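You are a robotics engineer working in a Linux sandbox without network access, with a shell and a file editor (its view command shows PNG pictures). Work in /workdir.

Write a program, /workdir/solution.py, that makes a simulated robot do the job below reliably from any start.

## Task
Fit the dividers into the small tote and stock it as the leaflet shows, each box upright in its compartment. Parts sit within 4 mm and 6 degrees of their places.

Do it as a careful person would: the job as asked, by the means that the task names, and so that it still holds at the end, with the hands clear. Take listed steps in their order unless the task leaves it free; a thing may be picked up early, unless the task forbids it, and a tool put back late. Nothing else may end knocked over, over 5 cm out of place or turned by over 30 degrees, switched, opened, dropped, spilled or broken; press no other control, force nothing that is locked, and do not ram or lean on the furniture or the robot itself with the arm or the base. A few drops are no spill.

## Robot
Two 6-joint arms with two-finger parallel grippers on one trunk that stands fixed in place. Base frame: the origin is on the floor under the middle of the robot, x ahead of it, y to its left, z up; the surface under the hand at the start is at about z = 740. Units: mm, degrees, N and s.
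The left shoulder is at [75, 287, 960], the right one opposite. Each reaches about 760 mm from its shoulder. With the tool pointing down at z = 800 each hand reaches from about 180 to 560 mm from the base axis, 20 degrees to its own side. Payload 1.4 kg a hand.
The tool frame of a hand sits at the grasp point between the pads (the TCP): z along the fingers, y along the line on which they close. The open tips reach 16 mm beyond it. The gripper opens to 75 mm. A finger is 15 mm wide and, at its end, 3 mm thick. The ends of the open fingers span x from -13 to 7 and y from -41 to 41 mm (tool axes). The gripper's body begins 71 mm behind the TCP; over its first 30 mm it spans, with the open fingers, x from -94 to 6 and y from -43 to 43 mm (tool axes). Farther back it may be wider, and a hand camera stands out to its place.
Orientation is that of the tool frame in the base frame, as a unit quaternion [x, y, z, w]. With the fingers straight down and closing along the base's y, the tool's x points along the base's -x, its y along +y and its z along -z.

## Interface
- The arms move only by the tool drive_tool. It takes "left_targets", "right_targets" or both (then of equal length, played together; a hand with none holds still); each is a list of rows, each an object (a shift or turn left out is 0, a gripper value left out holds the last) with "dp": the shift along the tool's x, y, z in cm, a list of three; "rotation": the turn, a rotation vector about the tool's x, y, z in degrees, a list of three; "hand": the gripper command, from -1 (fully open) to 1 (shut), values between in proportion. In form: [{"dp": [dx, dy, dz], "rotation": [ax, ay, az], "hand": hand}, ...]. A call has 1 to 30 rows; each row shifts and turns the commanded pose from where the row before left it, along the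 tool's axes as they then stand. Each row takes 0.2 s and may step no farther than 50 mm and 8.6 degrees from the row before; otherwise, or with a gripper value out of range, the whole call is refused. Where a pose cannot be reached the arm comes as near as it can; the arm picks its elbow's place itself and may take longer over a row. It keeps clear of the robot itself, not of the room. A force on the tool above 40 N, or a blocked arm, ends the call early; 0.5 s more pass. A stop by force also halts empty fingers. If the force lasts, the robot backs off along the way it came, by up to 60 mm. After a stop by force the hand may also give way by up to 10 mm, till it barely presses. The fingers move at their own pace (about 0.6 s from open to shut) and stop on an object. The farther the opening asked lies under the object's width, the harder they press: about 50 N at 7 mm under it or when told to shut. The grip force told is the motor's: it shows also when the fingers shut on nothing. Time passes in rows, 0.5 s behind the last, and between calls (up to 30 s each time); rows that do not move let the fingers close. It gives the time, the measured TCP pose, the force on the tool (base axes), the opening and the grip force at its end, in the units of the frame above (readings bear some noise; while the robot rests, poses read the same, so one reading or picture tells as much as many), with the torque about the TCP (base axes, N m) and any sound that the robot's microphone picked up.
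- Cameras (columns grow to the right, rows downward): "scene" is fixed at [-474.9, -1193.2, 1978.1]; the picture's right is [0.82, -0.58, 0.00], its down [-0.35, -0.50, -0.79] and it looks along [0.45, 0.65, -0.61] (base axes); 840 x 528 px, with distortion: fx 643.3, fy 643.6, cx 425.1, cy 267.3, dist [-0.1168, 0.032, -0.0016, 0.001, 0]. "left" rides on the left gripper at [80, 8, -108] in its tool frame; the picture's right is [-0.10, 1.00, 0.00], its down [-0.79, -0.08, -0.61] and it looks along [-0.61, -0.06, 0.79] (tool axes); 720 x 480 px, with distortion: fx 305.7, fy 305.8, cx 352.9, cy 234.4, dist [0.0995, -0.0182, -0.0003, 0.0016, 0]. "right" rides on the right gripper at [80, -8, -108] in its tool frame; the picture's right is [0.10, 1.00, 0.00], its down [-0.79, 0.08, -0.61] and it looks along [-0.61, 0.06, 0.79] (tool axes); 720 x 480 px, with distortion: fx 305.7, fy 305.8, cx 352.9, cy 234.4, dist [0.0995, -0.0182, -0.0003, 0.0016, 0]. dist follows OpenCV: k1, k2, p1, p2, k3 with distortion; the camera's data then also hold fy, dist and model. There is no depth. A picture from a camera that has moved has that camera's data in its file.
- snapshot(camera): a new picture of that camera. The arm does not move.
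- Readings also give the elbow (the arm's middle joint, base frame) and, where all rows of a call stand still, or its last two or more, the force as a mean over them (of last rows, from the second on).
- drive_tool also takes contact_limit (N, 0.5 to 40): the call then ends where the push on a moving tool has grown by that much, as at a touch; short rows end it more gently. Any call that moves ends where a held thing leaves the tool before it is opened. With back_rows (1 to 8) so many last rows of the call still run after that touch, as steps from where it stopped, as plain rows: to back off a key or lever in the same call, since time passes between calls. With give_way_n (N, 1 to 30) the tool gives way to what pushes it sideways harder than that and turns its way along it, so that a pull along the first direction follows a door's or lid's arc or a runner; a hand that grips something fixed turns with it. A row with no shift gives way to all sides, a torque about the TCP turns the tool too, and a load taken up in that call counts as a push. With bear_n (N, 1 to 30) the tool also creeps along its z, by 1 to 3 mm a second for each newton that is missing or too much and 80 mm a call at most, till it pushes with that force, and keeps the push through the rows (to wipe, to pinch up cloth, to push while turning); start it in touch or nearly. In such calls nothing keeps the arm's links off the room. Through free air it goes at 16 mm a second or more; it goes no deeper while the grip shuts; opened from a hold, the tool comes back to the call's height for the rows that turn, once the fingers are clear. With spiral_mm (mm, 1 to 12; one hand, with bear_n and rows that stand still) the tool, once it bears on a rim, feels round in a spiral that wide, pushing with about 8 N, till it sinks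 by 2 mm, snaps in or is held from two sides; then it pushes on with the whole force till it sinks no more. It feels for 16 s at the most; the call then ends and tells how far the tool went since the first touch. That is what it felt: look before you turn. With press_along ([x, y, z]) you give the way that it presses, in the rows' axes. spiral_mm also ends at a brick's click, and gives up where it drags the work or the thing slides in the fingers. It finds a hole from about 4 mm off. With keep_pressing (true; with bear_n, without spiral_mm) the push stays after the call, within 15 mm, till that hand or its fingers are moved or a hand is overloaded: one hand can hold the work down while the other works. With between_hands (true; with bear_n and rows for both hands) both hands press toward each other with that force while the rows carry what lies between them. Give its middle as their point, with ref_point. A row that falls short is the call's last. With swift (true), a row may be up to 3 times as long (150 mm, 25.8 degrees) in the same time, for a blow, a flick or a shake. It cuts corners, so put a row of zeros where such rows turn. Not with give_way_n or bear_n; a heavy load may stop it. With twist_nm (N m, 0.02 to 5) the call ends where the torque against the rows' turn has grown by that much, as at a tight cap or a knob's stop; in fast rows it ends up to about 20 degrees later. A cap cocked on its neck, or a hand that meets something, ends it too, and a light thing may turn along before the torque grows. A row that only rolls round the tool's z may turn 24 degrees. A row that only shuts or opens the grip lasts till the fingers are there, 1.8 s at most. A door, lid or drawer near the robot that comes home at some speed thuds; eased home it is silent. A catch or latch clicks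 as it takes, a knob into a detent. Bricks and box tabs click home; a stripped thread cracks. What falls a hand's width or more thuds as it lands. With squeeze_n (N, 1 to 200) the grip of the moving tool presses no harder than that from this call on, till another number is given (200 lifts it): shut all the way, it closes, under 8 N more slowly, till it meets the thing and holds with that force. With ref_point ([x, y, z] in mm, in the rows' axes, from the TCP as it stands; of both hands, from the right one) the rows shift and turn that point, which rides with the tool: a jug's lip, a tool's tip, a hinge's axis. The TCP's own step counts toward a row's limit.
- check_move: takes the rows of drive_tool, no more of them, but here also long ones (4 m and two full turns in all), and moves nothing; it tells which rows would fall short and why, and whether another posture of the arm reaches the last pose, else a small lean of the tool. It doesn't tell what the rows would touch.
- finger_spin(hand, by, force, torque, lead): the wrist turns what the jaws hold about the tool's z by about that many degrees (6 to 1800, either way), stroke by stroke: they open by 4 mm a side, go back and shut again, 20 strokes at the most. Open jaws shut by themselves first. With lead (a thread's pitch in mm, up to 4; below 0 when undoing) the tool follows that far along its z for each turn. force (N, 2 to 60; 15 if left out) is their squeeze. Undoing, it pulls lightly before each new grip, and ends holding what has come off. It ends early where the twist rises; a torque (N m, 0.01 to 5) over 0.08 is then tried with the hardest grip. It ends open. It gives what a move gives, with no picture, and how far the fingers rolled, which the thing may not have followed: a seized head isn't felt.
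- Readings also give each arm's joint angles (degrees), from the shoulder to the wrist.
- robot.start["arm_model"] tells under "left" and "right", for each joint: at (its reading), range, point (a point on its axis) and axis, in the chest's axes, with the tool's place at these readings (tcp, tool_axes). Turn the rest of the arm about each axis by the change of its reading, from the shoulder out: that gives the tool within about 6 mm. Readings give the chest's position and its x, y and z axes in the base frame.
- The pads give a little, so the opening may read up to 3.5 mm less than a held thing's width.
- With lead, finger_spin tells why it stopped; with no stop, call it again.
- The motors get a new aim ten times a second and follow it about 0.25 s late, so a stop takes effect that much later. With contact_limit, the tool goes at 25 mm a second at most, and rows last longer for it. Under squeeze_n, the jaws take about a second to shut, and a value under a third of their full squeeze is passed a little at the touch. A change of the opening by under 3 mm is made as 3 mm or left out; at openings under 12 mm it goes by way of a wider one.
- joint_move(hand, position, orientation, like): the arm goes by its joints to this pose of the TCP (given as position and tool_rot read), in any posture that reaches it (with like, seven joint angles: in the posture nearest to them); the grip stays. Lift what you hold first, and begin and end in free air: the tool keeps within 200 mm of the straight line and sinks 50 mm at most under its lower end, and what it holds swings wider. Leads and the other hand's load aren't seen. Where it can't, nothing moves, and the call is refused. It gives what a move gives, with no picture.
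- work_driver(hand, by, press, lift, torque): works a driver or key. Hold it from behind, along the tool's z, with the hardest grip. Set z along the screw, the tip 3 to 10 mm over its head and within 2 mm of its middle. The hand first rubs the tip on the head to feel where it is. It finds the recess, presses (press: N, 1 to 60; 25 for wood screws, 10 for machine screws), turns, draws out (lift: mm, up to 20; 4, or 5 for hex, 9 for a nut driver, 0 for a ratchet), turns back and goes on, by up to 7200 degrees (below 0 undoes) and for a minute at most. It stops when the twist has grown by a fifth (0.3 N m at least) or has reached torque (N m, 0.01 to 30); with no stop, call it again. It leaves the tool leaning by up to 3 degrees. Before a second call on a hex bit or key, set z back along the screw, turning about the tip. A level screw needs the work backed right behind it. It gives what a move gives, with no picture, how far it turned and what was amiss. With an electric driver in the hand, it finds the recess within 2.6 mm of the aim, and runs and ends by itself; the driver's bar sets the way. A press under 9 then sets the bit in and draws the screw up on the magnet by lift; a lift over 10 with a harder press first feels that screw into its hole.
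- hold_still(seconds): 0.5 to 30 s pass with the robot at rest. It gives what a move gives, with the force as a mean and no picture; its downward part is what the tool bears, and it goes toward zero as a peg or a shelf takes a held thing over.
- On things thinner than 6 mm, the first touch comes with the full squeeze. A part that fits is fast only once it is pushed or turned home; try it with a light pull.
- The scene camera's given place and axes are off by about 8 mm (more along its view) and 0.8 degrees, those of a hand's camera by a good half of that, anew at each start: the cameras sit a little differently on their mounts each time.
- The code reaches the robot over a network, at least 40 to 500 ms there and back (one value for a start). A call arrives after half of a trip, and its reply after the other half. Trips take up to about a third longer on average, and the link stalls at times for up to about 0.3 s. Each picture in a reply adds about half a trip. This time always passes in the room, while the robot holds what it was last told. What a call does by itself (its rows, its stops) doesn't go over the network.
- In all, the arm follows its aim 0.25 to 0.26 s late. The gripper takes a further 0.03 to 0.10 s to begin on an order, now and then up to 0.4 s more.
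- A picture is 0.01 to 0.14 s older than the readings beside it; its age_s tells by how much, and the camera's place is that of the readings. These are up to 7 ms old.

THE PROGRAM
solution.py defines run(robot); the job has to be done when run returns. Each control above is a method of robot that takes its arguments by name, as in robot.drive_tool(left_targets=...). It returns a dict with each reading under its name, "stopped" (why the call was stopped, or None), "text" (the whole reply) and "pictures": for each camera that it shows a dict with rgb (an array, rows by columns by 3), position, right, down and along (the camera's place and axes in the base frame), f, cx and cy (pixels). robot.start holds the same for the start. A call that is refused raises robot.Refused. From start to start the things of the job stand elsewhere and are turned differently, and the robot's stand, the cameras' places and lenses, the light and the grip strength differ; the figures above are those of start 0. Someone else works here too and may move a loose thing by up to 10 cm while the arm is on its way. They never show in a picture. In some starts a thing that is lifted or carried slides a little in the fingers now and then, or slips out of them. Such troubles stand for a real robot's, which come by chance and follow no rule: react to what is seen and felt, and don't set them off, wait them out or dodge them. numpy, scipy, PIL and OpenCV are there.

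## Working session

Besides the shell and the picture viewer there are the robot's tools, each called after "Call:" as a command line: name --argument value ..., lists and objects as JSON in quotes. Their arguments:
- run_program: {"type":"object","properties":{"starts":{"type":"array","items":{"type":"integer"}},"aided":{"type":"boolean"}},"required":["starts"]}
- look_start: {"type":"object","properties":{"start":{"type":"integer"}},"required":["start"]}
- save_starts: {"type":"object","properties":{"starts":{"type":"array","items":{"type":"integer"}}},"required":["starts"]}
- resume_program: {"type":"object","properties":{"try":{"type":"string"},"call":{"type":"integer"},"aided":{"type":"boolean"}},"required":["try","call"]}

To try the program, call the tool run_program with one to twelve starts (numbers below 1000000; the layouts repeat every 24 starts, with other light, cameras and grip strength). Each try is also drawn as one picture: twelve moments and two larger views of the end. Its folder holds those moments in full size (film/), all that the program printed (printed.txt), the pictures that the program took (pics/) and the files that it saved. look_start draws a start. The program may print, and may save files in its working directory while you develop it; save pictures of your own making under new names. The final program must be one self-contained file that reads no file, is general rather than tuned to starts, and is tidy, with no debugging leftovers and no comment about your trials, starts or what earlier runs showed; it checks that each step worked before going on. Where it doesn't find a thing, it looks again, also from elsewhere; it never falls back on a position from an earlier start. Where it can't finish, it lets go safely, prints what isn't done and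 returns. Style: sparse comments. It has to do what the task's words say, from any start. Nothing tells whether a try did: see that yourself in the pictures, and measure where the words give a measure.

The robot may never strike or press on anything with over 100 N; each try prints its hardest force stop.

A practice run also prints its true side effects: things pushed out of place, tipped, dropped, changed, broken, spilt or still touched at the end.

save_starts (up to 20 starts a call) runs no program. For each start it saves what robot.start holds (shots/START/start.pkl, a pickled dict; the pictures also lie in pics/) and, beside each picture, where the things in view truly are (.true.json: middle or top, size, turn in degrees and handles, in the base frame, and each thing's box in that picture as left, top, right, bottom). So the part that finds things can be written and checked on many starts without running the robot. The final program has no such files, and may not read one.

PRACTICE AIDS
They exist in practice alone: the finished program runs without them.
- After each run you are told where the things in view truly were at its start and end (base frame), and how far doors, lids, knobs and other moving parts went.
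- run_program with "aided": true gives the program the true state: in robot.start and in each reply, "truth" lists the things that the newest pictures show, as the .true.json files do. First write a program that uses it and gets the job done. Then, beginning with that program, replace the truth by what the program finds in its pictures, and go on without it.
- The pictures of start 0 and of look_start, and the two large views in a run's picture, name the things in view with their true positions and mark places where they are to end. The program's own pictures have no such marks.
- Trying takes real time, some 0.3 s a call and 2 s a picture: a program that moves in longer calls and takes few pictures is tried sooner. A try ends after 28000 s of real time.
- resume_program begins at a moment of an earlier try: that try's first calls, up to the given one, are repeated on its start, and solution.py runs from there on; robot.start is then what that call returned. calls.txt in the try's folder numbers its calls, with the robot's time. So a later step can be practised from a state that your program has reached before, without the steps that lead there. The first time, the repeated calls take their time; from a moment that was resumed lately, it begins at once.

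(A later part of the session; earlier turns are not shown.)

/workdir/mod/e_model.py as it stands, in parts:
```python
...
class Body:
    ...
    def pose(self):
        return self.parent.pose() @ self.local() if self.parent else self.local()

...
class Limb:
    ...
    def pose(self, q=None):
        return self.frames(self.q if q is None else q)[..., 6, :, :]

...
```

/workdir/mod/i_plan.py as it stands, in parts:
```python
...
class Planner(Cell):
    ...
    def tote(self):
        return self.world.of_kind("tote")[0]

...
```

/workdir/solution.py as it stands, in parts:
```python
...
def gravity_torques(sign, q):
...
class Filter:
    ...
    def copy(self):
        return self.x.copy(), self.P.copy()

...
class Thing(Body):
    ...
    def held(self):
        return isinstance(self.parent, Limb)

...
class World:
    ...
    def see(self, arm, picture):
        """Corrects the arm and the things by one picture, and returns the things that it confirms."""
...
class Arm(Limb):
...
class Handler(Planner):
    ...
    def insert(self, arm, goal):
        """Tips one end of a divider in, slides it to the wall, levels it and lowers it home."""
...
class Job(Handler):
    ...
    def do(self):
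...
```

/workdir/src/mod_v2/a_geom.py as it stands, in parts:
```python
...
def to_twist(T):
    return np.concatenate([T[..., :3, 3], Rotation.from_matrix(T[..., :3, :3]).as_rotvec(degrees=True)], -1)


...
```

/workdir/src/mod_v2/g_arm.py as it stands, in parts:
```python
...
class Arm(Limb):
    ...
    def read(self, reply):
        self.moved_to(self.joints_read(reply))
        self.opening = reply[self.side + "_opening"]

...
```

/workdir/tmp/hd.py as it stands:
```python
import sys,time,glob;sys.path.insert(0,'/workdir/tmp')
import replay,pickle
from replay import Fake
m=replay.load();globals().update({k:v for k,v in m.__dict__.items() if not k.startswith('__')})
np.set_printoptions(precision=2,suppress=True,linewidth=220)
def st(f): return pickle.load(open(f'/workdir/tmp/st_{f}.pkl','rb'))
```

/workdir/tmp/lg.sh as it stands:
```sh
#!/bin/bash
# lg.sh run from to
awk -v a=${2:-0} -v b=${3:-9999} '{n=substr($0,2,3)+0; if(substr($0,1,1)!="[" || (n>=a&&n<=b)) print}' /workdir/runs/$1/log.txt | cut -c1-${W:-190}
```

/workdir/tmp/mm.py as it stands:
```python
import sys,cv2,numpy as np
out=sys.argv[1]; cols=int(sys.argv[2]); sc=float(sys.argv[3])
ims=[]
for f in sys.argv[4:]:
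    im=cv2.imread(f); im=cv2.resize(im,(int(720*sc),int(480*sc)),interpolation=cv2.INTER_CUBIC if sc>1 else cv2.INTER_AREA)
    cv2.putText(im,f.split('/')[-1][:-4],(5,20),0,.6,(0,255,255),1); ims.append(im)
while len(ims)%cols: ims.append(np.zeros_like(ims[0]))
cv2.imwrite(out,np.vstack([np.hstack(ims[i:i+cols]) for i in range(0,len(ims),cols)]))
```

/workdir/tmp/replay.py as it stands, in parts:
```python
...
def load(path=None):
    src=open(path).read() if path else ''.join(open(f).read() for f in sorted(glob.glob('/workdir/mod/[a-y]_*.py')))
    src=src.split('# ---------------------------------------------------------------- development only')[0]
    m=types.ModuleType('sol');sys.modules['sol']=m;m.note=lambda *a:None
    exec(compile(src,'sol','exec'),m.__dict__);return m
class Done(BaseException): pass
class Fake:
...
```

```bash
cd /workdir && tail -22 runs/013_start5/log.txt | cut -c1-150 | grep -A1 File | head -20; grep -n -E "forget|DRAG|dragged|MOVE|MISHAP|SOUND|STOPPED|RETRY|CORRECT|SET|down" runs/013_start22/log.txt | cut -d: -f2- | cut -c1-150 | head -90
```

```text
  File "solution.py", line 1683, in advance
    self.survey()
--
  File "solution.py", line 1155, in survey
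    self.inspect(apply(T, 1.15 * SHAPES[kind].skin[SHAPES[kind].skin_normals[:, 2] > 0.1]), ranges=(220, 450))
--
  File "solution.py", line 1131, in inspect
    options = [(*self.viewpoint(arm, points, worth, ranges), arm) for arm in arms or self.arms]
--
  File "solution.py", line 1121, in viewpoint
    roomy = arm.clearance(joints[best], self.obstacles(), load=arm.load(), other=other) > 25
--
  File "solution.py", line 1009, in clearance
    rooms = [np.minimum(gap(centres, [*solids, *between]), centres[..., 2] - TABLE) - radii,
--
  File "solution.py", line 598, in gap
    nearest, low, high = np.full(len(flat), float(most)), flat.min(0), flat.max(0)
--
    return umr_minimum(a, axis, None, out, keepdims, initial, where)
[ 14] MOVE long right 1.01 [ -3.     0.    24.15   0.   160.     0.  ] [252.68 -12.96 776.01] [464.5  -21.6  774.09]
[ 45] MOVE long right 0.01 [ -3.   0.  23.   0. 180.   0.] [208.65  -8.36 776.05] [398.59 -21.24 773.97]
[ 73] MOVE short left 2.26 [ -2.     0.    23.99   0.   150.     0.  ] [455.2  312.86 776.01] [431.2  -96.2  774.13]
[ 92] RETRY the short divider does not go into its slots
[121] MOVE short left 0.61 [ -9.     0.    23.81   0.   170.     0.  ] [497.34 299.54 776.  ] [431.76 -22.39 773.82]
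[143] RETRY the short divider does not go into its slots
[158] RETRY the short divider does not go into its slots
[194] MOVE short left 0.01 [ -2.   0.  23.   0. 180.   0.] [538.51 284.13 776.  ] [432.18  50.74 773.75]
[225] MOVE red right 8.24 [  0.     0.    38.96   0.   136.     0.  ] [ 641.49 -456.34  785.9 ] [ 498.16 -134.65  789.94]
[244] down [ 0.52  0.1   1.83 -0.07 -0.13 -0.05]
[245] SET [ 1.31 -0.38  0.11 -0.04 -0.13 -0.09]
[245] MOVE blue right 3.42 [  0.     0.    41.59   0.   143.     0.  ] [ 456.92 -269.29  787.97] [497.89  13.98 791.69]
[259] down [ 0.85  1.38  2.88  0.31 -0.28  0.02]
[260] SET [ 2.42  0.47 -0.6  -0.02 -0.11 -0.67]
[260] MOVE pink right 2.25 [  0.     0.    40.99   0.   150.     0.  ] [ 507.81 -375.41  787.  ] [497.27 -60.36 790.78]
[271] down [ 1.46  0.45  2.23  0.17 -0.29 -0.04]
[272] SET [ 3.59 -0.06 -0.69 -0.16 -0.29 -0.95]
[273] CORRECT blue 2.25 [ 2.82  0.9  -0.56 -0.34 -0.19 -1.05]
[281] down [ 0.69  0.77  0.68 -0.07 -0.24  0.13]
[282] SET [ 1.96 -0.65 -0.45  0.08  0.02  0.2 ]
[283] CORRECT pink 2.25 [ 2.77 -0.64 -0.23 -0.14 -0.14 -0.93]
[291] down [ 0.65  1.24  3.88  0.21 -0.29  0.16]
[292] SET [ 3.55  0.48 -0.81 -0.09 -0.33  0.13]
[293] CORRECT pink 2.25 [ 3.51  0.77 -0.77 -0.12 -0.34  0.26]
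[302] down [ 0.41 -0.16  2.95  0.07 -0.12 -0.09]
[303] SET [ 2.88  0.8  -0.71 -0.19 -0.24 -0.25]
[303] MOVE blue left 1.0 [  0.     0.    42.15   0.   160.     0.  ] [296.8  261.88 788.  ] [497.6   87.62 791.51]
[313] down [ 1.37  0.73 -0.13 -0.04 -0.34 -0.01]
[314] SET [ 2.24  0.6  -0.89 -0.01  0.04  0.  ]
[314] MOVE red left 8.22 [  0.     0.    38.96   0.   136.     0.  ] [329.77 477.54 785.91] [ 431.11 -133.97  790.  ]
[323] down [ 1.1  -0.15  0.98 -0.2  -0.49 -0.04]
[324] SET [ 2.61 -0.68  0.35 -0.01 -0.16  0.19]
[324] MOVE orange right 8.08 [  0.     0.    37.59   0.   143.     0.  ] [ 321.54 -252.85  784.04] [431.83  88.3  787.6 ]
[345] RETRY the orange box does not go down to its place
[361] down [ 0.06  0.11  0.83 -0.07  0.09  0.06]
[362] SET [-0.42 -0.7  -0.39 -0.04 -0.29 -0.19]
[363] CORRECT red 5.25 [ 3.56 -0.95  0.16 -0.08 -0.16 -0.07]
[370] down [-1.22  0.37  0.27 -0.03 -0.09  0.15]
[371] SET [-0.66 -0.33 -0.25 -0.02  0.07 -0.14]
[372] CORRECT pink 2.08 [ 6.97  3.33 -3.75  0.1  -0.09 -0.36]
[381] down [ 0.55 -0.77  0.39 -0.1  -0.22 -0.1 ]
[382] SET [ 0.44 -0.61 -0.21 -0.1  -0.08 -0.43]
[382] MOVE purple right 4.34 [  0.     0.    37.15 116.4  116.4  -20.53] [ 256.66 -324.93  782.99] [431.07  13.5  786.73]
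[393] down [ 0.92  1.57  0.34  0.18 -0.48  0.13]
[394] SET [ 1.03  0.52 -0.56 -0.06 -0.07 -0.27]
[394] MOVE orange right 8.8 [  0.     0.    37.59   0.   143.     0.  ] [ 619.91 -267.68  784.  ] [365.42  87.93 787.7 ]
[400] MISHAP the fingers do not get round the orange box
[402] CORRECT blue 2.25 [ 2.82 -0.29 -0.33 -0.12  0.01  1.31]
[406] down [ 2.19 -0.68  0.69 -0.1  -0.16 -0.12]
[407] SET [ 3.49 -2.23 -0.27  0.05  0.   -0.1 ]
[408] CORRECT red 7.27 [ 2.69 -0.93 -0.06 -0.05 -0.15 -0.03]
[419] MISHAP the red box does not go down to its place
[427] RETRY the red box does not go down to its place
[443] RETRY the red box does not go down to its place
[451] RETRY the red box does not go down to its place
[451] MISHAP the red box does not go down to its place
[459] RETRY the red box does not go down to its place
[467] RETRY the red box does not go down to its place
[475] RETRY the red box does not go down to its place
[475] MISHAP the red box does not go down to its place
[483] RETRY the red box does not go down to its place
[499] RETRY the red box does not go down to its place
[507] RETRY the red box does not go down to its place
[507] MISHAP the red box does not go down to its place
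[515] RETRY the red box does not go down to its place
[523] RETRY the red box does not go down to its place
[531] RETRY the red box does not go down to its place
[531] MISHAP the red box does not go down to its place
```

```bash
cd /workdir && W=150 tmp/lg.sh 013_start22 228 272 | grep -v review; W=150 tmp/lg.sh 013_start22 394 428
```

```text
[228]   see r 0.2 red0.94 ora0.84 lea1.00
[228] steer 1.75 [-1.7  -1.78 -4.37  0.44 -0.33  0.02]
[229]   see r 0.2 red0.94 ora0.85 lea1.00
[229] steer 1.28 [-0.07 -1.6  -3.2   0.32 -0.05 -0.  ]
[230]   see r 0.2 red0.93 ora0.84 lea1.00
[230] steer 0.38 [ 1.15  0.   -0.03  0.17 -0.04  0.15]
[230] grip 50.5
[231]   see r 0.3 red*0.84 ora0.83 lea1.00
[231] hold 50.8 [  0.01  -0.16  37.59  -0.02 135.71   0.05]
[232]   see r 0.3 red*0.92 ora0.78 lea0.88 tot0.94 sho0.30
[232] hold 50.8 [ -0.15  -0.18  37.68  -0.01 135.68   0.08]
[233]   see r 0.4 lon0.92 sho0.00 red*0.92 ora0.75 lea0.99 blu0.92 tot0.86 sho0.68
[233] steer 2.43 [ 5.53 -0.09  0.    0.23  1.37 -0.43]
[234]   see r 0.3 red*0.90 ora0.74 lea1.00 blu1.00 tot0.86 sho0.68
[234] steer 2.27 [ 5.76  1.58  0.27  0.17  0.93 -0.4 ]
[235]   see r 0.4 red*0.92 ora0.75 lea0.99 blu1.00 tot0.86 sho0.70
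[235] steer 2.24 [ 5.94  0.91  0.48  0.35  0.89 -0.28]
[236]   see r 0.4 lon0.85 sho1.00 red*0.92 ora0.76 lea0.99 blu1.00 tot0.84 sho0.65
[236] steer 2.2 [ 6.38 -0.93  1.08  0.31  0.9  -0.18]
[237]   see r 0.3 sho0.92 red*0.90 ora0.74 lea1.00 blu1.00 tot0.82 sho0.68
[237] steer 2.13 [ 5.26 -1.12 -0.06  0.21  0.69 -0.22]
[238]   see r 0.4 sho0.93 red*0.90 ora0.74 lea0.99 blu1.00 tot0.85 sho0.70
[238] steer 2.21 [ 5.13 -1.78 -0.53  0.49  0.59 -0.22]
[239]   see r 0.4 lon0.95 sho1.00 red*1.00 ora0.75 lea1.00 blu0.78 tot0.84 sho0.76
[239] steer 0.9 [ 0.99 -0.8  -2.22  0.1  -0.02 -0.05]
[240]   see r 0.4 lon0.89 sho1.00 red*0.85 ora0.78 lea1.00 blu0.79 tot0.72 sho0.86
[240] steer 2.64 [ 1.05 -0.81 -3.78  0.07  0.08  0.09]
[241]   see r 0.4 lon0.94 sho1.00 red*0.88 ora0.79 lea1.00 blu0.71 tot0.78 sho0.81
[241] steer 3.05 [ 3.6  -1.65 -1.5   0.25  0.51 -0.08]
[242]   see r 0.3 lon0.92 sho1.00 red*0.92 ora0.79 lea1.00 blu0.71 tot0.78 sho0.84
[242] steer 2.58 [ 3.54 -1.38 -0.71  0.26  0.5  -0.13]
[243]   see r 0.3 lon0.87 sho1.00 red*0.96 ora0.81 lea1.00 blu0.58 tot0.85 sho0.86
[243] steer 2.53 [ 3.37 -1.21 -0.81  0.18  0.48 -0.13]
[244]   see r 0.3 lon0.88 sho1.00 red*0.88 ora0.81 lea1.00 blu0.71 tot0.85 sho0.89
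[244] steer 1.96 [ 2.54 -0.78 -0.64  0.12  0.43 -0.13]
[244] down [ 0.52  0.1   1.83 -0.07 -0.13 -0.05]
[245]   see r 0.4 lon0.93 sho1.00 red1.00 ora0.75 lea1.00 blu0.71 tot0.88 sho0.90
[245] SET [ 1.31 -0.38  0.11 -0.04 -0.13 -0.09]
[245] MOVE blue right 3.42 [  0.     0.    41.59   0.   143.     0.  ] [ 456.92 -269.29  787.97] [497.89  13.98 791.69]
[246]   see r 0.4 lon0.95 sho1.00 red0.98 ora0.87 lea0.98 pin0.83 blu1.00 tot0.97 sho0.96
[247]   see r 0.3 lon0.95 sho1.00 red0.98 ora0.87 lea1.00 pin0.80 blu1.00 tot0.96 sho0.95
[248]   see r 0.5 lon1.00 sho1.00 red0.89 ora0.89 lea1.00 pin0.82 blu0.99 tot0.95 sho0.87
[248] steer 0.51 [ 1.53 -0.51 -0.28  0.12  0.01  0.2 ]
[248] grip 50.2
[249]   see r 0.4 lon0.96 sho1.00 red0.94 lea1.00 pin0.88 blu*0.95 tot0.99 sho0.81
[249] hold 50.2 [ -1.16  -0.24  40.29   0.3  142.65   0.  ]
[250]   see r 0.4 red0.96 ora0.94 lea1.00 blu*0.95 tot0.87 sho0.92
[250] hold 50.2 [ -1.13  -0.3   40.3    0.41 142.64  -0.04]
[251]   see r 0.4 sho0.92 sho0.92 red0.86 ora0.91 lea1.00 blu*0.83 tot0.83 sho0.97
[251] steer 1.49 [ 3.09  1.2  -0.32  0.13  0.49 -0.34]
[252]   see r 0.4 sho0.92 sho0.92 red0.86 ora0.98 lea1.00 blu*0.88 tot0.86 sho0.94
[252] steer 1.49 [ 3.06  1.1  -0.33  0.27  0.5  -0.16]
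[253]   see r 0.4 lon1.00 sho0.93 sho0.88 red0.87 ora0.94 lea1.00 blu*0.87 tot0.85 sho0.95
[253] steer 1.53 [ 3.84 -0.93  0.65  0.34  0.56 -0.37]
[254]   see r 0.4 sho0.96 sho0.89 red0.89 ora0.96 lea1.00 blu*0.87 tot0.88 sho1.00
[254] steer 1.11 [ 2.83 -1.96  1.4   0.34  0.36 -0.22]
[255]   see r 0.4 lon0.95 sho0.93 sho0.91 red0.85 ora0.94 lea1.00 blu*0.82 tot0.90 sho1.00
[255] steer 1.96 [ 5.23 -3.53  1.14  0.49  0.57 -0.18]
[256]   see r 0.4 sho0.93 sho0.89 red0.87 ora0.94 lea1.00 blu*0.90 tot0.89 sho0.95
[256] steer 1.38 [ 3.23 -2.14  0.03  0.24  0.24 -0.07]
[257]   see r 0.4 lon0.93 sho0.84 sho1.00 red0.77 ora0.95 lea1.00 blu*0.96 tot0.91 sho1.00
[257] steer 1.16 [ 1.69 -1.91 -2.2   0.05  0.25 -0.03]
[258]   see r 0.4 lon0.94 sho0.89 sho1.00 red0.79 ora0.92 lea1.00 blu*0.85 tot0.96 sho0.84
[258] steer 0.73 [ 1.25 -0.62 -1.25  0.13  0.1   0.03]
[259]   see r 0.5 lon0.91 sho1.00 sho1.00 red0.74 ora0.91 lea0.99 blu*0.80 tot0.93 sho0.84
[259] steer 0.95 [ 1.14 -0.95 -0.54 -0.07 -0.02  0.07]
[259] down [ 0.85  1.38  2.88  0.31 -0.28  0.02]
[260]   see r 0.4 lon0.94 sho0.91 sho1.00 red0.77 ora0.97 lea1.00 blu0.98 tot0.90 sho0.71
[260] SET [ 2.42  0.47 -0.6  -0.02 -0.11 -0.67]
[260] MOVE pink right 2.25 [  0.     0.    40.99   0.   150.     0.  ] [ 507.81 -375.41  787.  ] [497.27 -60.36 790.78]
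[261]   see r 0.5 blu0.69 lon1.00 sho0.86 sho0.93 red0.71 lon1.00 ora0.97 lea1.00 pin0.97 blu0.76 tot1.00 sho1.00
[262]   see r 0.5 blu0.79 lon1.00 sho0.90 sho0.91 lon1.00 ora0.97 lea1.00 pin0.84 tot0.97 sho0.98
[263]   see r 1.0 blu0.68 sho0.98 sho0.90 lon0.99 ora0.96 lea0.97 pin0.84 tot0.61 sho0.96
[263] steer 0.91 [ 2.73  1.65 -0.32  0.01  0.13  0.33]
[263] grip 49.8
[264]   see r 0.5 blu0.80 lon1.00 sho1.00 ora0.71 sho0.82 red0.72 lon1.00 lea0.93 pin*0.87 blu0.85 tot0.93 sho0.87
[264] hold 49.8 [ -1.19  -0.16  39.43   0.22 150.34   0.02]
[265]   see r 0.4 lon1.00 sho0.87 red0.80 ora0.94 lea1.00 pin*0.88 blu0.84 tot0.94 sho1.00
[265] hold 49.8 [ -1.91  -0.25  39.22   0.5  149.75   0.03]
[266]   see r 0.4 lon0.91 sho0.86 sho1.00 red0.78 ora0.97 lea1.00 pin*0.95 blu0.80 tot0.93 sho0.95
[266] steer 2.85 [ 7.5   0.18  2.56  0.17  0.75 -0.43]
[267]   see r 0.4 lon0.90 sho0.82 sho1.00 red0.79 ora0.96 lea1.00 pin*0.97 blu0.82 tot0.95 sho0.90
[267] steer 1.83 [ 4.44 -0.29  0.93  0.39  0.44 -0.13]
[268]   see r 0.4 lon0.95 sho0.89 sho1.00 red0.80 ora0.96 lea1.00 pin*0.98 blu0.81 tot0.93 sho0.85
[268] steer 1.58 [ 3.89  0.08  0.87  0.21  0.36 -0.2 ]
[269]   see r 0.4 lon0.97 sho0.88 sho1.00 red0.79 ora0.95 lea1.00 pin*0.97 blu0.79 tot0.91 sho0.86
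[269] steer 0.86 [ 2.07 -0.45  0.41  0.2   0.18 -0.26]
[270]   see r 0.4 lon0.94 sho0.76 sho1.00 red0.72 ora0.96 lea1.00 pin*0.96 blu0.77 tot0.86 sho1.00
[270] steer 0.33 [-1.24 -0.47 -0.23  0.02  0.19  0.14]
[271]   see r 0.6 lon0.96 sho0.82 sho0.88 red0.77 ora0.94 lea1.00 pin*0.97 blu0.85 tot0.94 sho1.00
[271] steer 0.4 [ 0.24 -0.31 -0.7   0.08 -0.06  0.36]
[271] down [ 1.46  0.45  2.23  0.17 -0.29 -0.04]
[272]   see r 0.5 lon0.92 sho0.66 sho1.00 red0.71 ora0.96 lea1.00 pin0.95 blu0.68 tot0.82 sho1.00
[272] SET [ 3.59 -0.06 -0.69 -0.16 -0.29 -0.95]
[394]   see r 0.7 pur0.96 blu0.59 lon0.93 sho0.89 ora0.79 sho0.98 red0.82 red0.62 lon0.95 ora0.98 lea0.97 blu0.94 tot0.74 sho0.83 pin0.83
[394]         review red 0.62 0.12 40 0.62 0.12 [ 0. -0. -0. -0. -0. -0.] False
[394]         review short 0.83 0.22 65 0.83 0.22 [ 0.   0.8 -0.4  1.4 -0.   0.1] False
[394] SET [ 1.03  0.52 -0.56 -0.06 -0.07 -0.27]
[394] MOVE orange right 8.8 [  0.     0.    37.59   0.   143.     0.  ] [ 619.91 -267.68  784.  ] [365.42  87.93 787.7 ]
[395]   see r 1.3 blu0.88 red0.86 ora0.98 lea1.00 blu0.73 tot0.35 pin1.00
[395]         review tote 0.35 0.24 141 0.4 0.31 [-0.  -0.4  0.   0.   0.  -0.1] False
[395]         review tote 0.35 0.24 141 0.48 0.4 [ 2.5 -1.2  0.   0.   0.   1.1] False
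[395]         review red 0.63 0.35 41 0.86 0.7 [4.9 0.4 0.  0.  0.  0.1] True
[395]         review leaflet 0.75 0.33 130 1.0 1.0 [0.1 2.1 0.  0.  0.  0. ] True
[396]   see r 1.3 blu0.73 red0.74 ora0.99 lea1.00 blu0.81 tot0.61 pin1.00
[396]         review tote 0.61 0.55 111 0.53 0.45 [-0.2 -0.3  0.   0.   0.   0.2] False
[396]         review tote 0.61 0.55 111 0.53 0.45 [-0.2 -0.3  0.   0.   0.   0.2] False
[396]         review orange 0.16 0.0 70 0.99 0.97 [-1.   0.9  0.   0.   0.  -0.1] True
[396]         review leaflet 0.3 0.0 116 1.0 1.0 [-2.  -0.8  0.   0.   0.   0. ] True
[396]         review blue 0.66 0.33 50 0.81 0.6 [ 0.6 -0.2  0.   0.   0.   1.9] True
[396]         review pink 0.61 0.3 31 1.0 1.0 [-1.6  0.   0.   0.   0.  -0.4] True
[397]   see r 0.9 blu0.85 red0.70 ora0.93 lea0.92 blu0.94 tot0.55 pin0.58
[397]         review tote 0.55 0.54 111 0.72 0.71 [ 0.9  0.5  0.   0.   0.  -0.3] False
[397]         review tote 0.55 0.54 111 0.72 0.71 [ 1.   0.6  0.   0.   0.  -0.3] False
[397] steer 1.82 [5.47 2.71 0.77 0.35 0.08 0.35]
[398]   see r 0.5 blu0.71 red0.76 ora0.96 lea0.92 blu0.69 tot0.82 pin0.91
[398]         review tote 0.59 0.58 101 0.82 0.78 [ 0.5  0.9  0.   0.   0.  -0.6] True
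[398]         review red 0.41 0.2 34 0.76 0.57 [-4.2  0.6  0.   0.   0.   2.2] True
[398] steer 3.03 [ 7.88  5.46  2.29 -0.29  0.24  0.29]
[399]   see r 0.3 blu0.66 red0.64 ora0.95 lea0.92 blu0.79 tot0.83 pin0.91
[399]         review red 0.64 0.43 36 0.64 0.43 [-0.  0.  0.  0.  0.  0.] False
[399] steer 2.72 [ 8.17  3.23  2.32 -0.23  0.2   0.21]
[400]   see r 0.3 blu0.75 red0.75 ora0.93 lea0.93 blu0.60 tot0.77 pin1.00
[400]         review blue 0.6 0.35 53 0.6 0.35 [ 0. -0.  0.  0.  0.  0.] False
[400] steer 3.35 [10.05  3.49  3.83 -0.28  0.25  0.24]
[400] MISHAP the fingers do not get round the orange box
[401]   see r 0.7 gre0.98 gre0.97 pur0.95 ora0.87 lea1.00
[402]   see r 2.2 pur0.93 blu0.91 lon0.91 sho1.00 ora0.53 gre0.70 sho0.68 red0.47 red0.97 lon0.91 lea0.99 blu0.60 tot0.55 sho0.90 pin0.80
[402]         review tote 0.55 0.29 116 0.59 0.36 [ 0.  -0.   0.   0.   0.   0.1] False
[402]         review tote 0.55 0.29 116 0.59 0.36 [ 0.  -0.   0.   0.   0.   0.1] False
[402]         review orange 0.53 0.44 51 0.53 0.44 [-0. -0. -0. -0. -0. -0.] False
[402]         review red 0.47 0.37 81 0.77 0.46 [-0.9 -0.1  0.   0.   0.  -2.1] False
[402]         review blue 0.6 0.52 88 0.8 0.55 [-0.4 -0.1  0.   0.   0.  -1.5] False
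[402]         review pink 0.49 0.45 84 0.8 0.73 [ 1.6 -1.5  0.   0.   0.   0.6] True
[402] CORRECT blue 2.25 [ 2.82 -0.29 -0.33 -0.12  0.01  1.31]
[403]   see l 0.8 pur1.00 blu0.69 lon0.82 sho1.00 ora0.95 sho1.00 red0.61 ora0.91 lea0.92 blu0.98 tot0.05 sho0.85 pin0.72
[403]         review blue 0.69 0.32 71 0.69 0.32 [ 0.  0. -0. -0. -0.  0.] False
[403]         review red 0.61 0.0 38 0.79 0.27 [-0.9  0.   0.   0.   0.  -2.1] False
[403]         review blue 0.62 0.38 53 0.98 0.92 [-0.4 -0.2  0.   0.   0.  -1.5] True
[404]   see l 0.7 pur0.95 blu0.67 lon0.85 sho1.00 ora0.85 sho1.00 red0.57 ora0.96 lea0.90 blu0.94 tot0.40 sho1.00 pin0.74
[404]         review blue 0.67 0.3 69 0.67 0.3 [ 0.  0. -0. -0. -0.  0.] False
[404]         review red 0.57 0.0 35 0.72 0.27 [-0.9  0.   0.   0.   0.  -2.5] False
[405]   see l 0.6 pur0.97 blu0.57 lon0.89 sho0.00 ora0.80 sho0.88 red0.71 ora1.00 lea0.93 blu0.93 pin0.62
[405]         review blue 0.57 0.11 44 0.57 0.11 [ 0.  0. -0. -0. -0. -0.] False
[405]         review pink 0.62 0.46 45 0.73 0.62 [0.5 1.3 0.  0.  0.  2. ] False
[405] steer 0.86 [ 0.58  1.55  1.58 -0.04  0.22  0.07]
[405] grip 50.2
[406]   see l 0.5 pur1.00 blu0.66 lon0.89 sho0.83 ora0.72 sho1.00 red0.71 ora1.00 lea1.00 blu*1.00 pin0.70
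[406]         review blue 0.66 0.17 59 0.66 0.17 [ 0.  0. -0. -0. -0. -0.] False
[406] steer 0.9 [-0.17  1.18  2.68 -0.    0.9  -0.06]
[406] down [ 2.19 -0.68  0.69 -0.1  -0.16 -0.12]
[407]   see l 0.7 pur0.95 blu0.69 lon0.88 sho1.00 ora0.89 sho1.00 red0.61 ora0.95 lea0.85 blu0.98 tot0.32 sho1.00 pin0.68
[407]         review blue 0.69 0.32 71 0.69 0.32 [ 0.  0. -0. -0. -0. -0.] False
[407]         review red 0.61 0.0 38 0.76 0.27 [-0.8 -0.   0.   0.   0.  -2. ] False
[407] SET [ 3.49 -2.23 -0.27  0.05  0.   -0.1 ]
[408]   see r 1.5 gre0.91 lon0.66 sho0.81 gre0.89 pur1.00 red0.99 red0.60 ora0.76 lea1.00 tot0.47 pin0.93
[408]         review tote 0.47 0.2 131 0.6 0.58 [ 0.3 -0.   0.   0.   0.  -0. ] False
[408]         review tote 0.47 0.2 131 0.6 0.57 [ 0.4 -0.   0.   0.   0.  -0. ] False
[408]         review red 0.6 0.47 88 0.99 0.97 [-0.3  0.1  0.   0.   0.  -1.9] True
[408]         review red 0.6 0.18 88 0.6 0.18 [ 0. -0. -0. -0. -0. -0.] False
[408]         review pink 0.55 0.1 56 0.93 0.91 [-0.1  1.7  0.   0.   0.   0.3] True
[408] CORRECT red 7.27 [ 2.69 -0.93 -0.06 -0.05 -0.15 -0.03]
[409]   see r 1.6 gre0.75 lon0.92 sho0.81 gre0.93 red0.74 red0.69 lon0.91 lea1.00 pin0.96 tot0.62
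[409]         review tote 0.62 0.39 117 0.57 0.31 [-0.  0.  0.  0.  0. -0.] False
[409]         review tote 0.62 0.39 117 0.57 0.31 [-0.  0.  0.  0.  0. -0.] False
[410]   see r 1.5 gre0.66 lon0.88 sho0.83 gre0.88 red0.86 red0.81 lon0.94 lea1.00 pin0.92 tot0.59
[410]         review tote 0.59 0.35 102 0.59 0.35 [ 0.  0.  0.  0.  0. -0.] False
[410]         review tote 0.59 0.35 102 0.59 0.35 [ 0.  0.  0.  0.  0. -0.] False
[411]   see r 1.4 gre0.68 lon0.79 sho0.78 red0.76 red0.74 lon0.96 lea1.00 pin1.00 tot0.51
[411]         review tote 0.51 0.15 53 0.51 0.15 [-0.  0.  0.  0.  0.  0.] False
[411]         review tote 0.51 0.15 53 0.51 0.15 [-0.  0.  0.  0.  0.  0.] False
[411]         review red 0.23 0.0 61 0.74 0.56 [-1.1 -0.3  0.   0.   0.  -1.3] True
[411] steer 1.95 [ 1.96 -3.5   0.21 -0.1   0.34  0.33]
[412]   see r 1.3 gre0.68 lon0.82 sho0.78 red0.69 red0.81 lon0.89 lea0.97 pin0.96 tot0.58
[412]         review tote 0.58 0.29 53 0.6 0.32 [-0.  0.  0.  0.  0.  0.] False
[412]         review tote 0.58 0.29 53 0.6 0.32 [-0.  0.  0.  0.  0.  0.] False
[412] steer 1.93 [ 1.66 -3.47  0.18 -0.    0.29  0.07]
[413]   see r 0.6 gre0.79 lon0.76 sho0.80 red0.77 red0.79 lon1.00 lea1.00 pin0.74 tot0.82
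[413]         review green 0.65 0.35 37 0.79 0.71 [-1.   0.7  0.   0.   0.   1.9] True
[413] steer 1.48 [ 0.74 -2.66  0.63  0.    0.27  0.17]
[414]   see r 0.6 gre0.75 lon0.84 sho0.79 red0.72 red0.77 lon0.89 lea1.00 pin0.96 tot0.83
[414] steer 0.96 [ 0.9  -1.74  0.52  0.19  0.21  0.15]
[414] grip 50.8
[415]   see r 0.6 gre0.76 lon0.84 sho0.80 red*0.76 red0.78 lon0.89 lea1.00 pin0.96 tot0.65
[415] steer 2.27 [-1.12 -1.2   5.57  0.52 -0.33 -0.07]
[416]   see r 0.8 gre0.79 lon0.88 sho0.77 red*0.62 red0.81 lon0.89 lea1.00 pin0.96 tot0.71
[416]         review red 0.62 0.56 66 0.62 0.56 [ 0.  0.  0. -0. -0.  0.] False
[416] steer 2.33 [-1.92 -2.8   5.48  0.41 -0.21 -0.08]
[417]   see r 1.4 gre0.76 lon0.88 sho0.83 red*0.73 red0.77 lon0.93 lea1.00 pin0.96 tot0.58
[417]         review tote 0.58 0.23 48 0.58 0.23 [-0.  0.  0.  0.  0.  0.] False
[417]         review tote 0.58 0.23 48 0.58 0.23 [-0.1  0.   0.   0.   0.   0. ] False
[417] steer 2.49 [-2.14 -3.12  5.23  0.2  -0.15  0.12]
[418]   see r 1.4 gre0.74 lon0.87 sho0.72 red*0.70 red0.68 lon0.96 lea1.00 pin0.96 tot0.63
[418]         review tote 0.63 0.33 49 0.59 0.26 [-0.  0.  0.  0.  0.  0.] False
[418]         review tote 0.63 0.33 49 0.59 0.26 [-0.  0.  0.  0.  0.  0.] False
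[418] steer 2.67 [-3.82 -3.13  4.91  0.5  -0.32  0.22]
[419]   see r 1.4 gre0.74 lon0.87 sho0.69 red*0.71 red0.71 lon0.89 lea1.00 pin0.96 tot0.53
[419]         review tote 0.53 0.19 49 0.55 0.19 [-0.1 -0.   0.   0.   0.   0. ] False
[419]         review tote 0.53 0.19 49 0.55 0.19 [-0.1 -0.1  0.   0.   0.   0.1] False
[419] steer 2.63 [-3.5  -3.15  4.92  0.37 -0.23  0.24]
[419] MISHAP the red box does not go down to its place
[420]   see r 0.4 gre0.76 lon1.00 sho0.76 gre0.93 red*0.88 red0.74 lon0.94 ora0.65 lea1.00 pin0.93 tot0.75
[420] hold 50.8 [  -1.22   -0.33   39.2    -0.41 -169.74   -0.59]
[421]   see r 1.4 gre0.75 sho0.84 gre0.90 pur0.89 red*0.97 red0.64 lon1.00 ora0.78 lea1.00 tot0.50
[421]         review tote 0.5 0.27 108 0.41 0.0 [ 0.   0.2  0.   0.   0.  -0.2] False
[421]         review tote 0.5 0.27 108 0.41 0.0 [ 0.   0.2  0.   0.   0.  -0.2] False
[421]         review red 0.64 0.29 42 0.64 0.29 [-0. -0.  0.  0.  0. -0.] False
[421] hold 50.8 [  -1.31   -0.34   39.56   -0.3  -169.99   -0.48]
[422]   see r 0.9 gre0.75 gre0.85 pur0.97 red*0.94 red0.60 ora0.80 tot0.53
[422]         review tote 0.52 0.0 80 0.52 0.0 [-0.  0.  0.  0.  0. -0.] False
[422]         review tote 0.52 0.0 80 0.52 0.0 [-0.  0.  0.  0.  0. -0.] False
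[422]         review red 0.6 0.22 35 0.6 0.22 [-0.  0.  0.  0.  0. -0.] False
[422] steer 2.64 [ 2.99 -5.08  4.64  0.3   0.3   0.19]
[423]   see r 0.7 gre0.75 gre0.88 pur0.97 red*0.95 red0.29 ora0.82 tot0.75
[423]         review tote 0.58 0.12 78 0.75 0.72 [ 1.  -0.   0.   0.   0.  -0.1] True
[423]         review red 0.29 0.0 35 0.29 0.0 [-0.  0.  0.  0.  0. -0.] False
[423] steer 2.85 [ 2.5  -5.32  5.82  0.56  0.4   0.29]
[424]   see r 0.4 gre0.76 gre0.88 pur0.81 red*0.94 red0.61 ora0.79 tot0.69
[424]         review red 0.61 0.26 36 0.61 0.26 [-0.  0.  0.  0.  0. -0.] False
[424] steer 2.67 [ 2.26 -4.8   5.69  0.76  0.48  0.39]
[425]   see r 0.3 gre0.80 gre0.88 pur0.94 red*0.94 red0.64 ora0.81 tot0.73
[425]         review red 0.64 0.32 36 0.64 0.32 [-0.  0.  0.  0.  0. -0.] False
[425] steer 2.68 [ 2.25 -4.86  5.41  0.7   0.46  0.38]
[426]   see r 0.3 gre0.81 gre0.97 pur0.97 red*0.92 red0.67 ora0.81 tot0.71
[426] steer 2.76 [ 2.01 -5.06  5.26  0.7   0.41  0.15]
[427]   see r 0.4 gre0.83 gre1.00 pur0.97 red*0.95 red0.61 ora0.82 tot0.74
[427]         review red 0.61 0.26 36 0.61 0.26 [-0.  0.  0.  0.  0. -0.] False
[427] steer 2.85 [ 1.51 -5.22  4.42  0.74  0.37  0.03]
[427] RETRY the red box does not go down to its place
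[428]   see r 1.1 gre0.81 sho0.85 gre0.86 pur0.81 red*1.00 red0.61 lon1.00 ora0.82 tot0.63
[428]         review tote 0.63 0.29 99 0.52 0.0 [-0.1  0.2  0.   0.   0.  -0.1] False
[428]         review tote 0.63 0.29 99 0.52 0.0 [-0.1  0.2  0.   0.   0.  -0.1] False
[428]         review red 0.61 0.2 41 0.61 0.2 [-0.  0.  0.  0.  0. -0.] False
[428] hold 50.8 [  -1.27   -0.32   39.4    -0.29 -169.44   -0.39]
```

```bash
cd /workdir && cat > tmp/t7.py <<'E'
import sys;sys.path.insert(0,'/workdir/tmp')
import replay,pickle,numpy as np,cv2
np.set_printoptions(precision=2,suppress=True,linewidth=220)
run=sys.argv[1];want=set(eval(sys.argv[2]))
m=replay.load(f'/workdir/runs/{run}/solution.py');d=pickle.load(open(f'/workdir/runs/{run}/log.pkl','rb'))
cv2.setNumThreads(1)
job=m.Job(replay.Fake(d));see=m.World.see;n=[0];L=[]
def hooked(self,arm,picture):
    n[0]+=1
    if n[0] in want:
        self.view=None;pickle.dump((job,arm,picture),open(f'/workdir/tmp/st_{run}_{n[0]}.pkl','wb'))
    if n[0]>=max(want): raise replay.Done()
    return see(self,arm,picture)
m.World.see=hooked
learn=m.Arm.learn
def l2(self,q):
    L.append((n[0],self.side,q.copy(),self.q.copy(),self.bias.copy(),self.held.kind if self.held else None,m.gravity_torques(self.sign,q)));learn(self,q)
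m.Arm.learn=l2
try: job.do()
except replay.Done: print('done at',n[0])
pickle.dump(L,open(f'/workdir/tmp/L_{run}.pkl','wb'))
E
time OMP_NUM_THREADS=1 python tmp/t7.py 013_start22 "[92,143,158,233,271,272,345,371,372,394,395,396,400,402,403,408,422,428]"
```

```text
the fingers do not get round the orange box
the red box does not go down to its place
done at 428
real	4m39.728s
user	4m36.485s
sys	0m3.143s
```

```bash
cd /workdir && python tmp/mm.py tmp/a.png 2 1.3 runs/013_start22/v{395,402,408,421}.jpg
```

```text
(no output)
```

View /workdir/tmp/a.png

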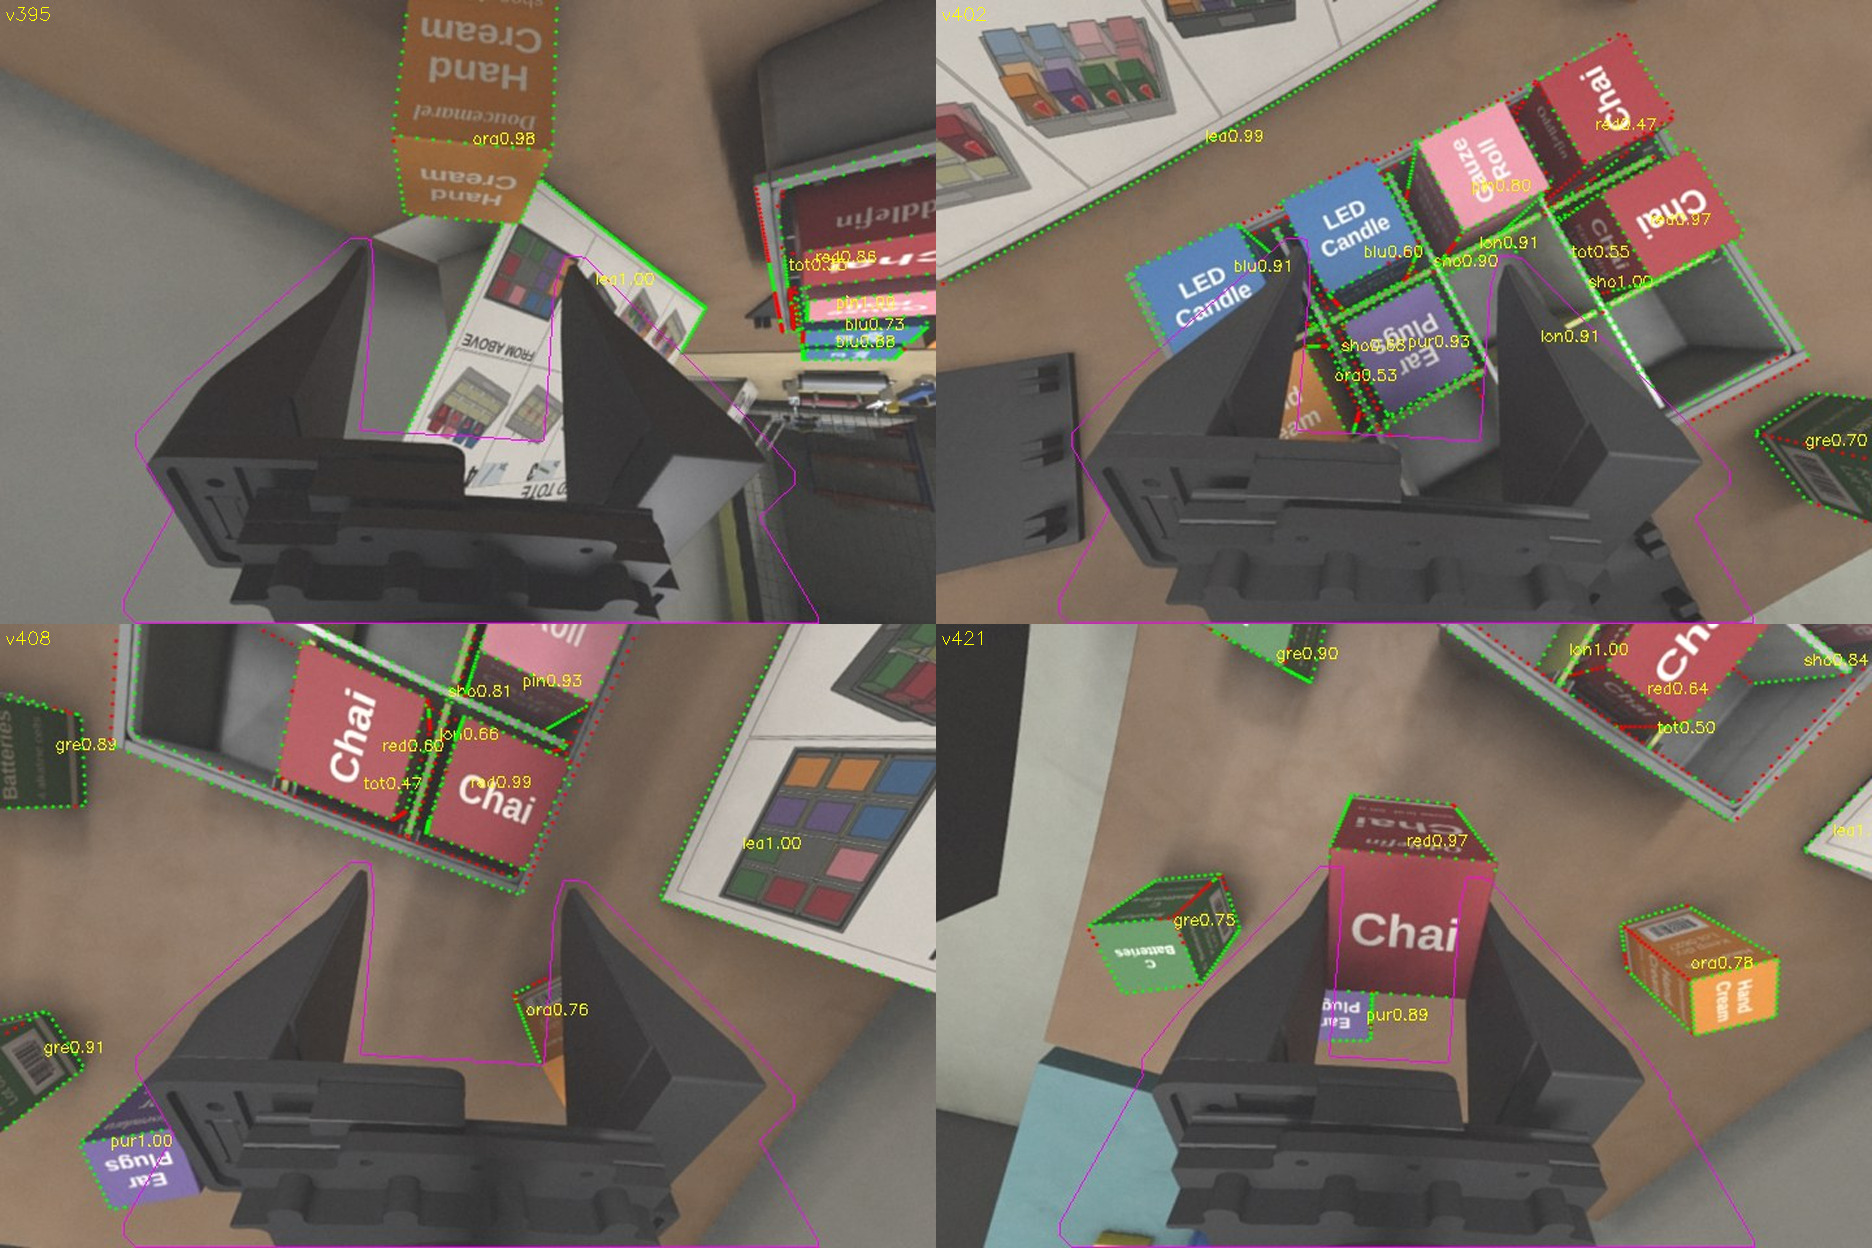

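```bash
cd /workdir && cat > tmp/t8.py <<'E'
exec(open('tmp/hd.py').read())
for n in (92,158,233,272,345,371,372,394,396,403,408,428):
    job,arm,pic=st(f'013_start22_{n}');w=job.world;x=w.state.x;r=job.arms[0]
    print(n,'tote',to_twist(job.tote.pose()),'cam',x[r.camera.slot],'off',x[r.offsets],'dr',x[r.drift],'fl',x[r.flex],'st',x[r.stand.slot], 'minEig %.1e'%np.linalg.eigvalsh(w.state.P).min())
L=pickle.load(open('tmp/L_013_start22.pkl','rb'))
for n,side,q,got,bias,held,g in L:
    if 232<=n<=243 or 396<=n<=399 or 421<=n<=426: print(n,side[0],q.round(0),'err',q-got,'bias',bias,held)
E
OMP_NUM_THREADS=1 python tmp/t8.py
```

```text
92 tote [431.84 -22.63 774.86  -0.08   0.07  -0.04] cam [-3.14  1.73 -5.52 -0.05 -0.06 -0.17] off [-0.34  0.21  0.27  0.37 -0.21  4.31] dr [ 0.    0.06 -0.   -0.03 -0.11  0.04] fl [ 0.    0.05  0.06  0.42  0.35 -0.01] st [ -7.07 -10.32   2.59  -0.23  -0.86  -0.22] minEig -1.3e-15
158 tote [431.71 -21.9  774.84  -0.08   0.09  -0.22] cam [-3.24  1.56 -5.32 -0.06  0.   -0.19] off [-0.39  0.23  0.15  0.27 -0.19  4.33] dr [-0.08 -0.09  0.   -0.13 -0.04 -0.02] fl [ 0.    0.04  0.11  0.37  0.36 -0.01] st [-7.41 -9.61  3.08 -0.27 -0.85 -0.25] minEig -1.4e-16
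233 tote [432.1  -23.3  774.88  -0.09   0.11  -0.  ] cam [-3.41  1.49 -4.68 -0.01  0.06 -0.21] off [-0.35  0.24  0.22  0.2  -0.15  4.42] dr [ 0.02  0.12 -0.04  0.03  0.01 -0.04] fl [ 0.    0.04  0.1   0.4   0.49 -0.  ] st [ -7.21 -10.21   3.97  -0.25  -0.83  -0.22] minEig -6.3e-17
272 tote [431.42 -23.44 774.84  -0.09   0.11  -0.02] cam [-3.22  1.45 -4.51  0.02  0.01 -0.18] off [-0.36  0.28  0.52  0.19 -0.2   4.33] dr [ 0.1   0.06 -0.04  0.01  0.04  0.06] fl [ 0.    0.05  0.02  0.56  0.58 -0.01] st [ -7.6  -10.15   4.62  -0.26  -0.84  -0.23] minEig -6.5e-17
345 tote [431.39 -23.22 774.8   -0.1    0.09  -0.15] cam [-3.17  1.45 -4.41  0.05 -0.02 -0.18] off [-0.36  0.1   0.88  0.21 -0.23  4.33] dr [ 0.21  0.07 -0.01  0.03 -0.03  0.02] fl [ 0.    0.06 -0.04  0.62  0.72 -0.  ] st [-7.34 -9.95  4.15 -0.26 -0.88 -0.23] minEig -1.8e-16
371 tote [430.9  -23.84 774.8   -0.1    0.09  -0.08] cam [-3.19  1.52 -4.42  0.06 -0.03 -0.17] off [-0.36  0.07  0.85  0.23 -0.24  4.32] dr [ 0.05  0.02 -0.1   0.13  0.02 -0.03] fl [ 0.    0.06 -0.03  0.57  0.74 -0.  ] st [-7.33 -9.99  4.07 -0.28 -0.89 -0.23] minEig -4.5e-16
372 tote [430.9  -23.79 774.8   -0.1    0.09  -0.09] cam [-3.19  1.51 -4.42  0.06 -0.03 -0.17] off [-0.36  0.06  0.85  0.23 -0.24  4.32] dr [-0.    0.01 -0.01  0.02  0.01  0.  ] fl [ 0.    0.06 -0.03  0.57  0.74 -0.  ] st [-7.33 -9.99  4.07 -0.28 -0.89 -0.23] minEig -2.8e-15
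394 tote [430.92 -23.53 774.8   -0.1    0.09  -0.05] cam [-3.1   1.43 -4.39  0.06 -0.07 -0.14] off [-0.37  0.06  0.93  0.26 -0.26  4.27] dr [ 0.    0.04 -0.05  0.04  0.   -0.04] fl [ 0.    0.06 -0.04  0.58  0.82 -0.  ] st [-7.15 -9.7   3.94 -0.26 -0.93 -0.23] minEig -2.8e-16
396 tote [431.14 -23.63 774.8   -0.1    0.09  -0.04] cam [-3.1   1.44 -4.42  0.06 -0.05 -0.15] off [-0.38  0.07  0.93  0.26 -0.26  4.28] dr [-0.09 -0.1   0.07  0.12  0.07 -0.09] fl [ 0.    0.06 -0.04  0.58  0.83 -0.  ] st [-7.2  -9.71  3.91 -0.27 -0.93 -0.24] minEig -5.1e-17
403 tote [431.56 -23.8  774.8   -0.1    0.09  -0.31] cam [-3.14  1.44 -4.48  0.06 -0.03 -0.15] off [-0.37  0.08  0.92  0.28 -0.24  4.28] dr [-0. -0. -0.  0.  0.  0.] fl [ 0.    0.06 -0.04  0.57  0.81 -0.01] st [-7.12 -9.67  3.88 -0.26 -0.92 -0.24] minEig -1.1e-15
408 tote [431.04 -23.13 774.8   -0.1    0.09  -0.17] cam [-3.15  1.44 -4.49  0.06 -0.04 -0.14] off [-0.37  0.08  0.93  0.27 -0.24  4.27] dr [ 0. -0. -0.  0.  0.  0.] fl [ 0.    0.06 -0.05  0.57  0.81 -0.  ] st [-7.05 -9.58  3.89 -0.26 -0.92 -0.24] minEig -4.8e-16
428 tote [431.23 -22.77 774.8   -0.1    0.09  -0.18] cam [-3.15  1.43 -4.47  0.06 -0.05 -0.12] off [-0.38  0.04  0.93  0.32 -0.23  4.24] dr [-0.06 -0.11  0.09  0.02  0.07 -0.07] fl [ 0.    0.06 -0.05  0.57  0.81 -0.  ] st [-7.06 -9.54  3.73 -0.26 -0.93 -0.24] minEig -2.0e-15
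232 r [ 26.  22. 104.  11. 107.  15.] err [-0.04 -0.45  0.43 -1.21  0.18  0.14] bias [-0.03  0.23 -0.25  0.03 -0.11 -0.04] red
233 r [ 26.  22. 105.  10. 108.  15.] err [-0.25 -0.47  0.32 -0.88 -0.04 -0.15] bias [-0.05  0.05 -0.08 -0.09 -0.04  0.01] red
234 r [ 26.  22. 105.  10. 108.  15.] err [-0.16 -0.44  0.3  -0.87 -0.14 -0.19] bias [-0.15 -0.14  0.05 -0.21 -0.06 -0.05] red
235 r [ 26.  22. 105.  10. 108.  15.] err [-0.13 -0.35 -0.04 -0.58  0.08 -0.12] bias [-0.22 -0.32  0.17 -0.33 -0.11 -0.12] red
236 r [ 26.  22. 105.  10. 108.  15.] err [-0.1  -0.09 -0.19 -0.45  0.05 -0.01] bias [-0.27 -0.46  0.15 -0.45 -0.08 -0.17] red
237 r [ 26.  22. 105.  10. 108.  15.] err [-0.12  0.04 -0.28 -0.47 -0.25 -0.07] bias [-0.31 -0.49  0.07 -0.57 -0.06 -0.18] red
238 r [ 26.  25. 107.   5. 108.  15.] err [ 0.02  0.35 -0.19 -0.18 -0.1   0.01] bias [-0.36 -0.48 -0.04 -0.6  -0.16 -0.2 ] red
239 r [ 26.  30. 111.  -4. 108.  15.] err [-0.06  0.49  0.11 -0.94  0.1  -0.05] bias [-0.35 -0.34 -0.11 -0.6  -0.2  -0.2 ] red
240 r [ 26.  30. 111.  -3. 108.  15.] err [ 0.    0.26 -0.37 -0.27 -0.   -0.1 ] bias [-0.38 -0.14 -0.07 -0.6  -0.16 -0.22] red
241 r [ 26.  30. 111.  -3. 108.  15.] err [-0.04  0.   -0.01 -0.54 -0.   -0.  ] bias [-0.37 -0.04 -0.22 -0.6  -0.16 -0.26] red
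242 r [ 26.  30. 111.  -3. 108.  15.] err [ 0.08  0.02 -0.06 -0.42  0.02 -0.07] bias [-0.39 -0.03 -0.22 -0.6  -0.16 -0.26] red
243 r [ 26.  30. 111.  -4. 108.  15.] err [ 0.02 -0.03  0.12 -0.54  0.12 -0.01] bias [-0.36 -0.02 -0.24 -0.6  -0.15 -0.29] red
396 r [ -0.  58.  58.  36.  63. -47.] err [ 0.08  1.09 -3.21  2.08 -0.14 -0.29] bias [-0.17  0.46 -0.54  0.22 -0.14 -0.5 ] None
397 r [ -0.  58.  58.  36.  63. -47.] err [-0.01  1.04 -3.19  1.74  0.03 -0.19] bias [-0.14  0.74 -0.72  0.34 -0.2  -0.61] None
398 r [ -0.  58.  57.  36.  63. -47.] err [ 0.01  0.6  -2.56  1.47  0.15  0.06] bias [-0.14  1.02 -0.9   0.46 -0.18 -0.69] None
399 r [ -0.  59.  57.  36.  63. -47.] err [ 0.06  0.61 -3.    1.84  0.17  0.13] bias [-0.14  1.26 -0.9   0.58 -0.12 -0.66] None
421 r [ -6.  19. 104.  61.  81.  56.] err [-0.09  0.53 -1.77  0.71  0.05 -0.2 ] bias [-0.15  0.55 -0.45  0.3   0.09 -0.32] red
422 r [ -6.  19. 104.  61.  81.  56.] err [-0.24  0.29 -1.81  0.89  0.04 -0.22] bias [-0.19  0.76 -0.63  0.42  0.11 -0.4 ] red
423 r [ -6.  19. 104.  61.  81.  56.] err [-0.09  0.08 -1.48  0.56  0.01 -0.3 ] bias [-0.29  0.88 -0.81  0.54  0.13 -0.48] red
424 r [ -5.  19. 104.  61.  81.  56.] err [-0.01  0.13 -1.48  0.56 -0.02 -0.29] bias [-0.32  0.91 -0.9   0.6   0.13 -0.6 ] red
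425 r [ -5.  19. 104.  61.  81.  56.] err [ 0.12  0.11 -1.43  0.56  0.03 -0.02] bias [-0.32  0.96 -0.9   0.6   0.12 -0.72] red
426 r [ -6.  19. 104.  61.  81.  56.] err [ 0.05  0.12 -1.24  0.3  -0.03  0.22] bias [-0.28  1.   -0.9   0.6   0.14 -0.72] red
```

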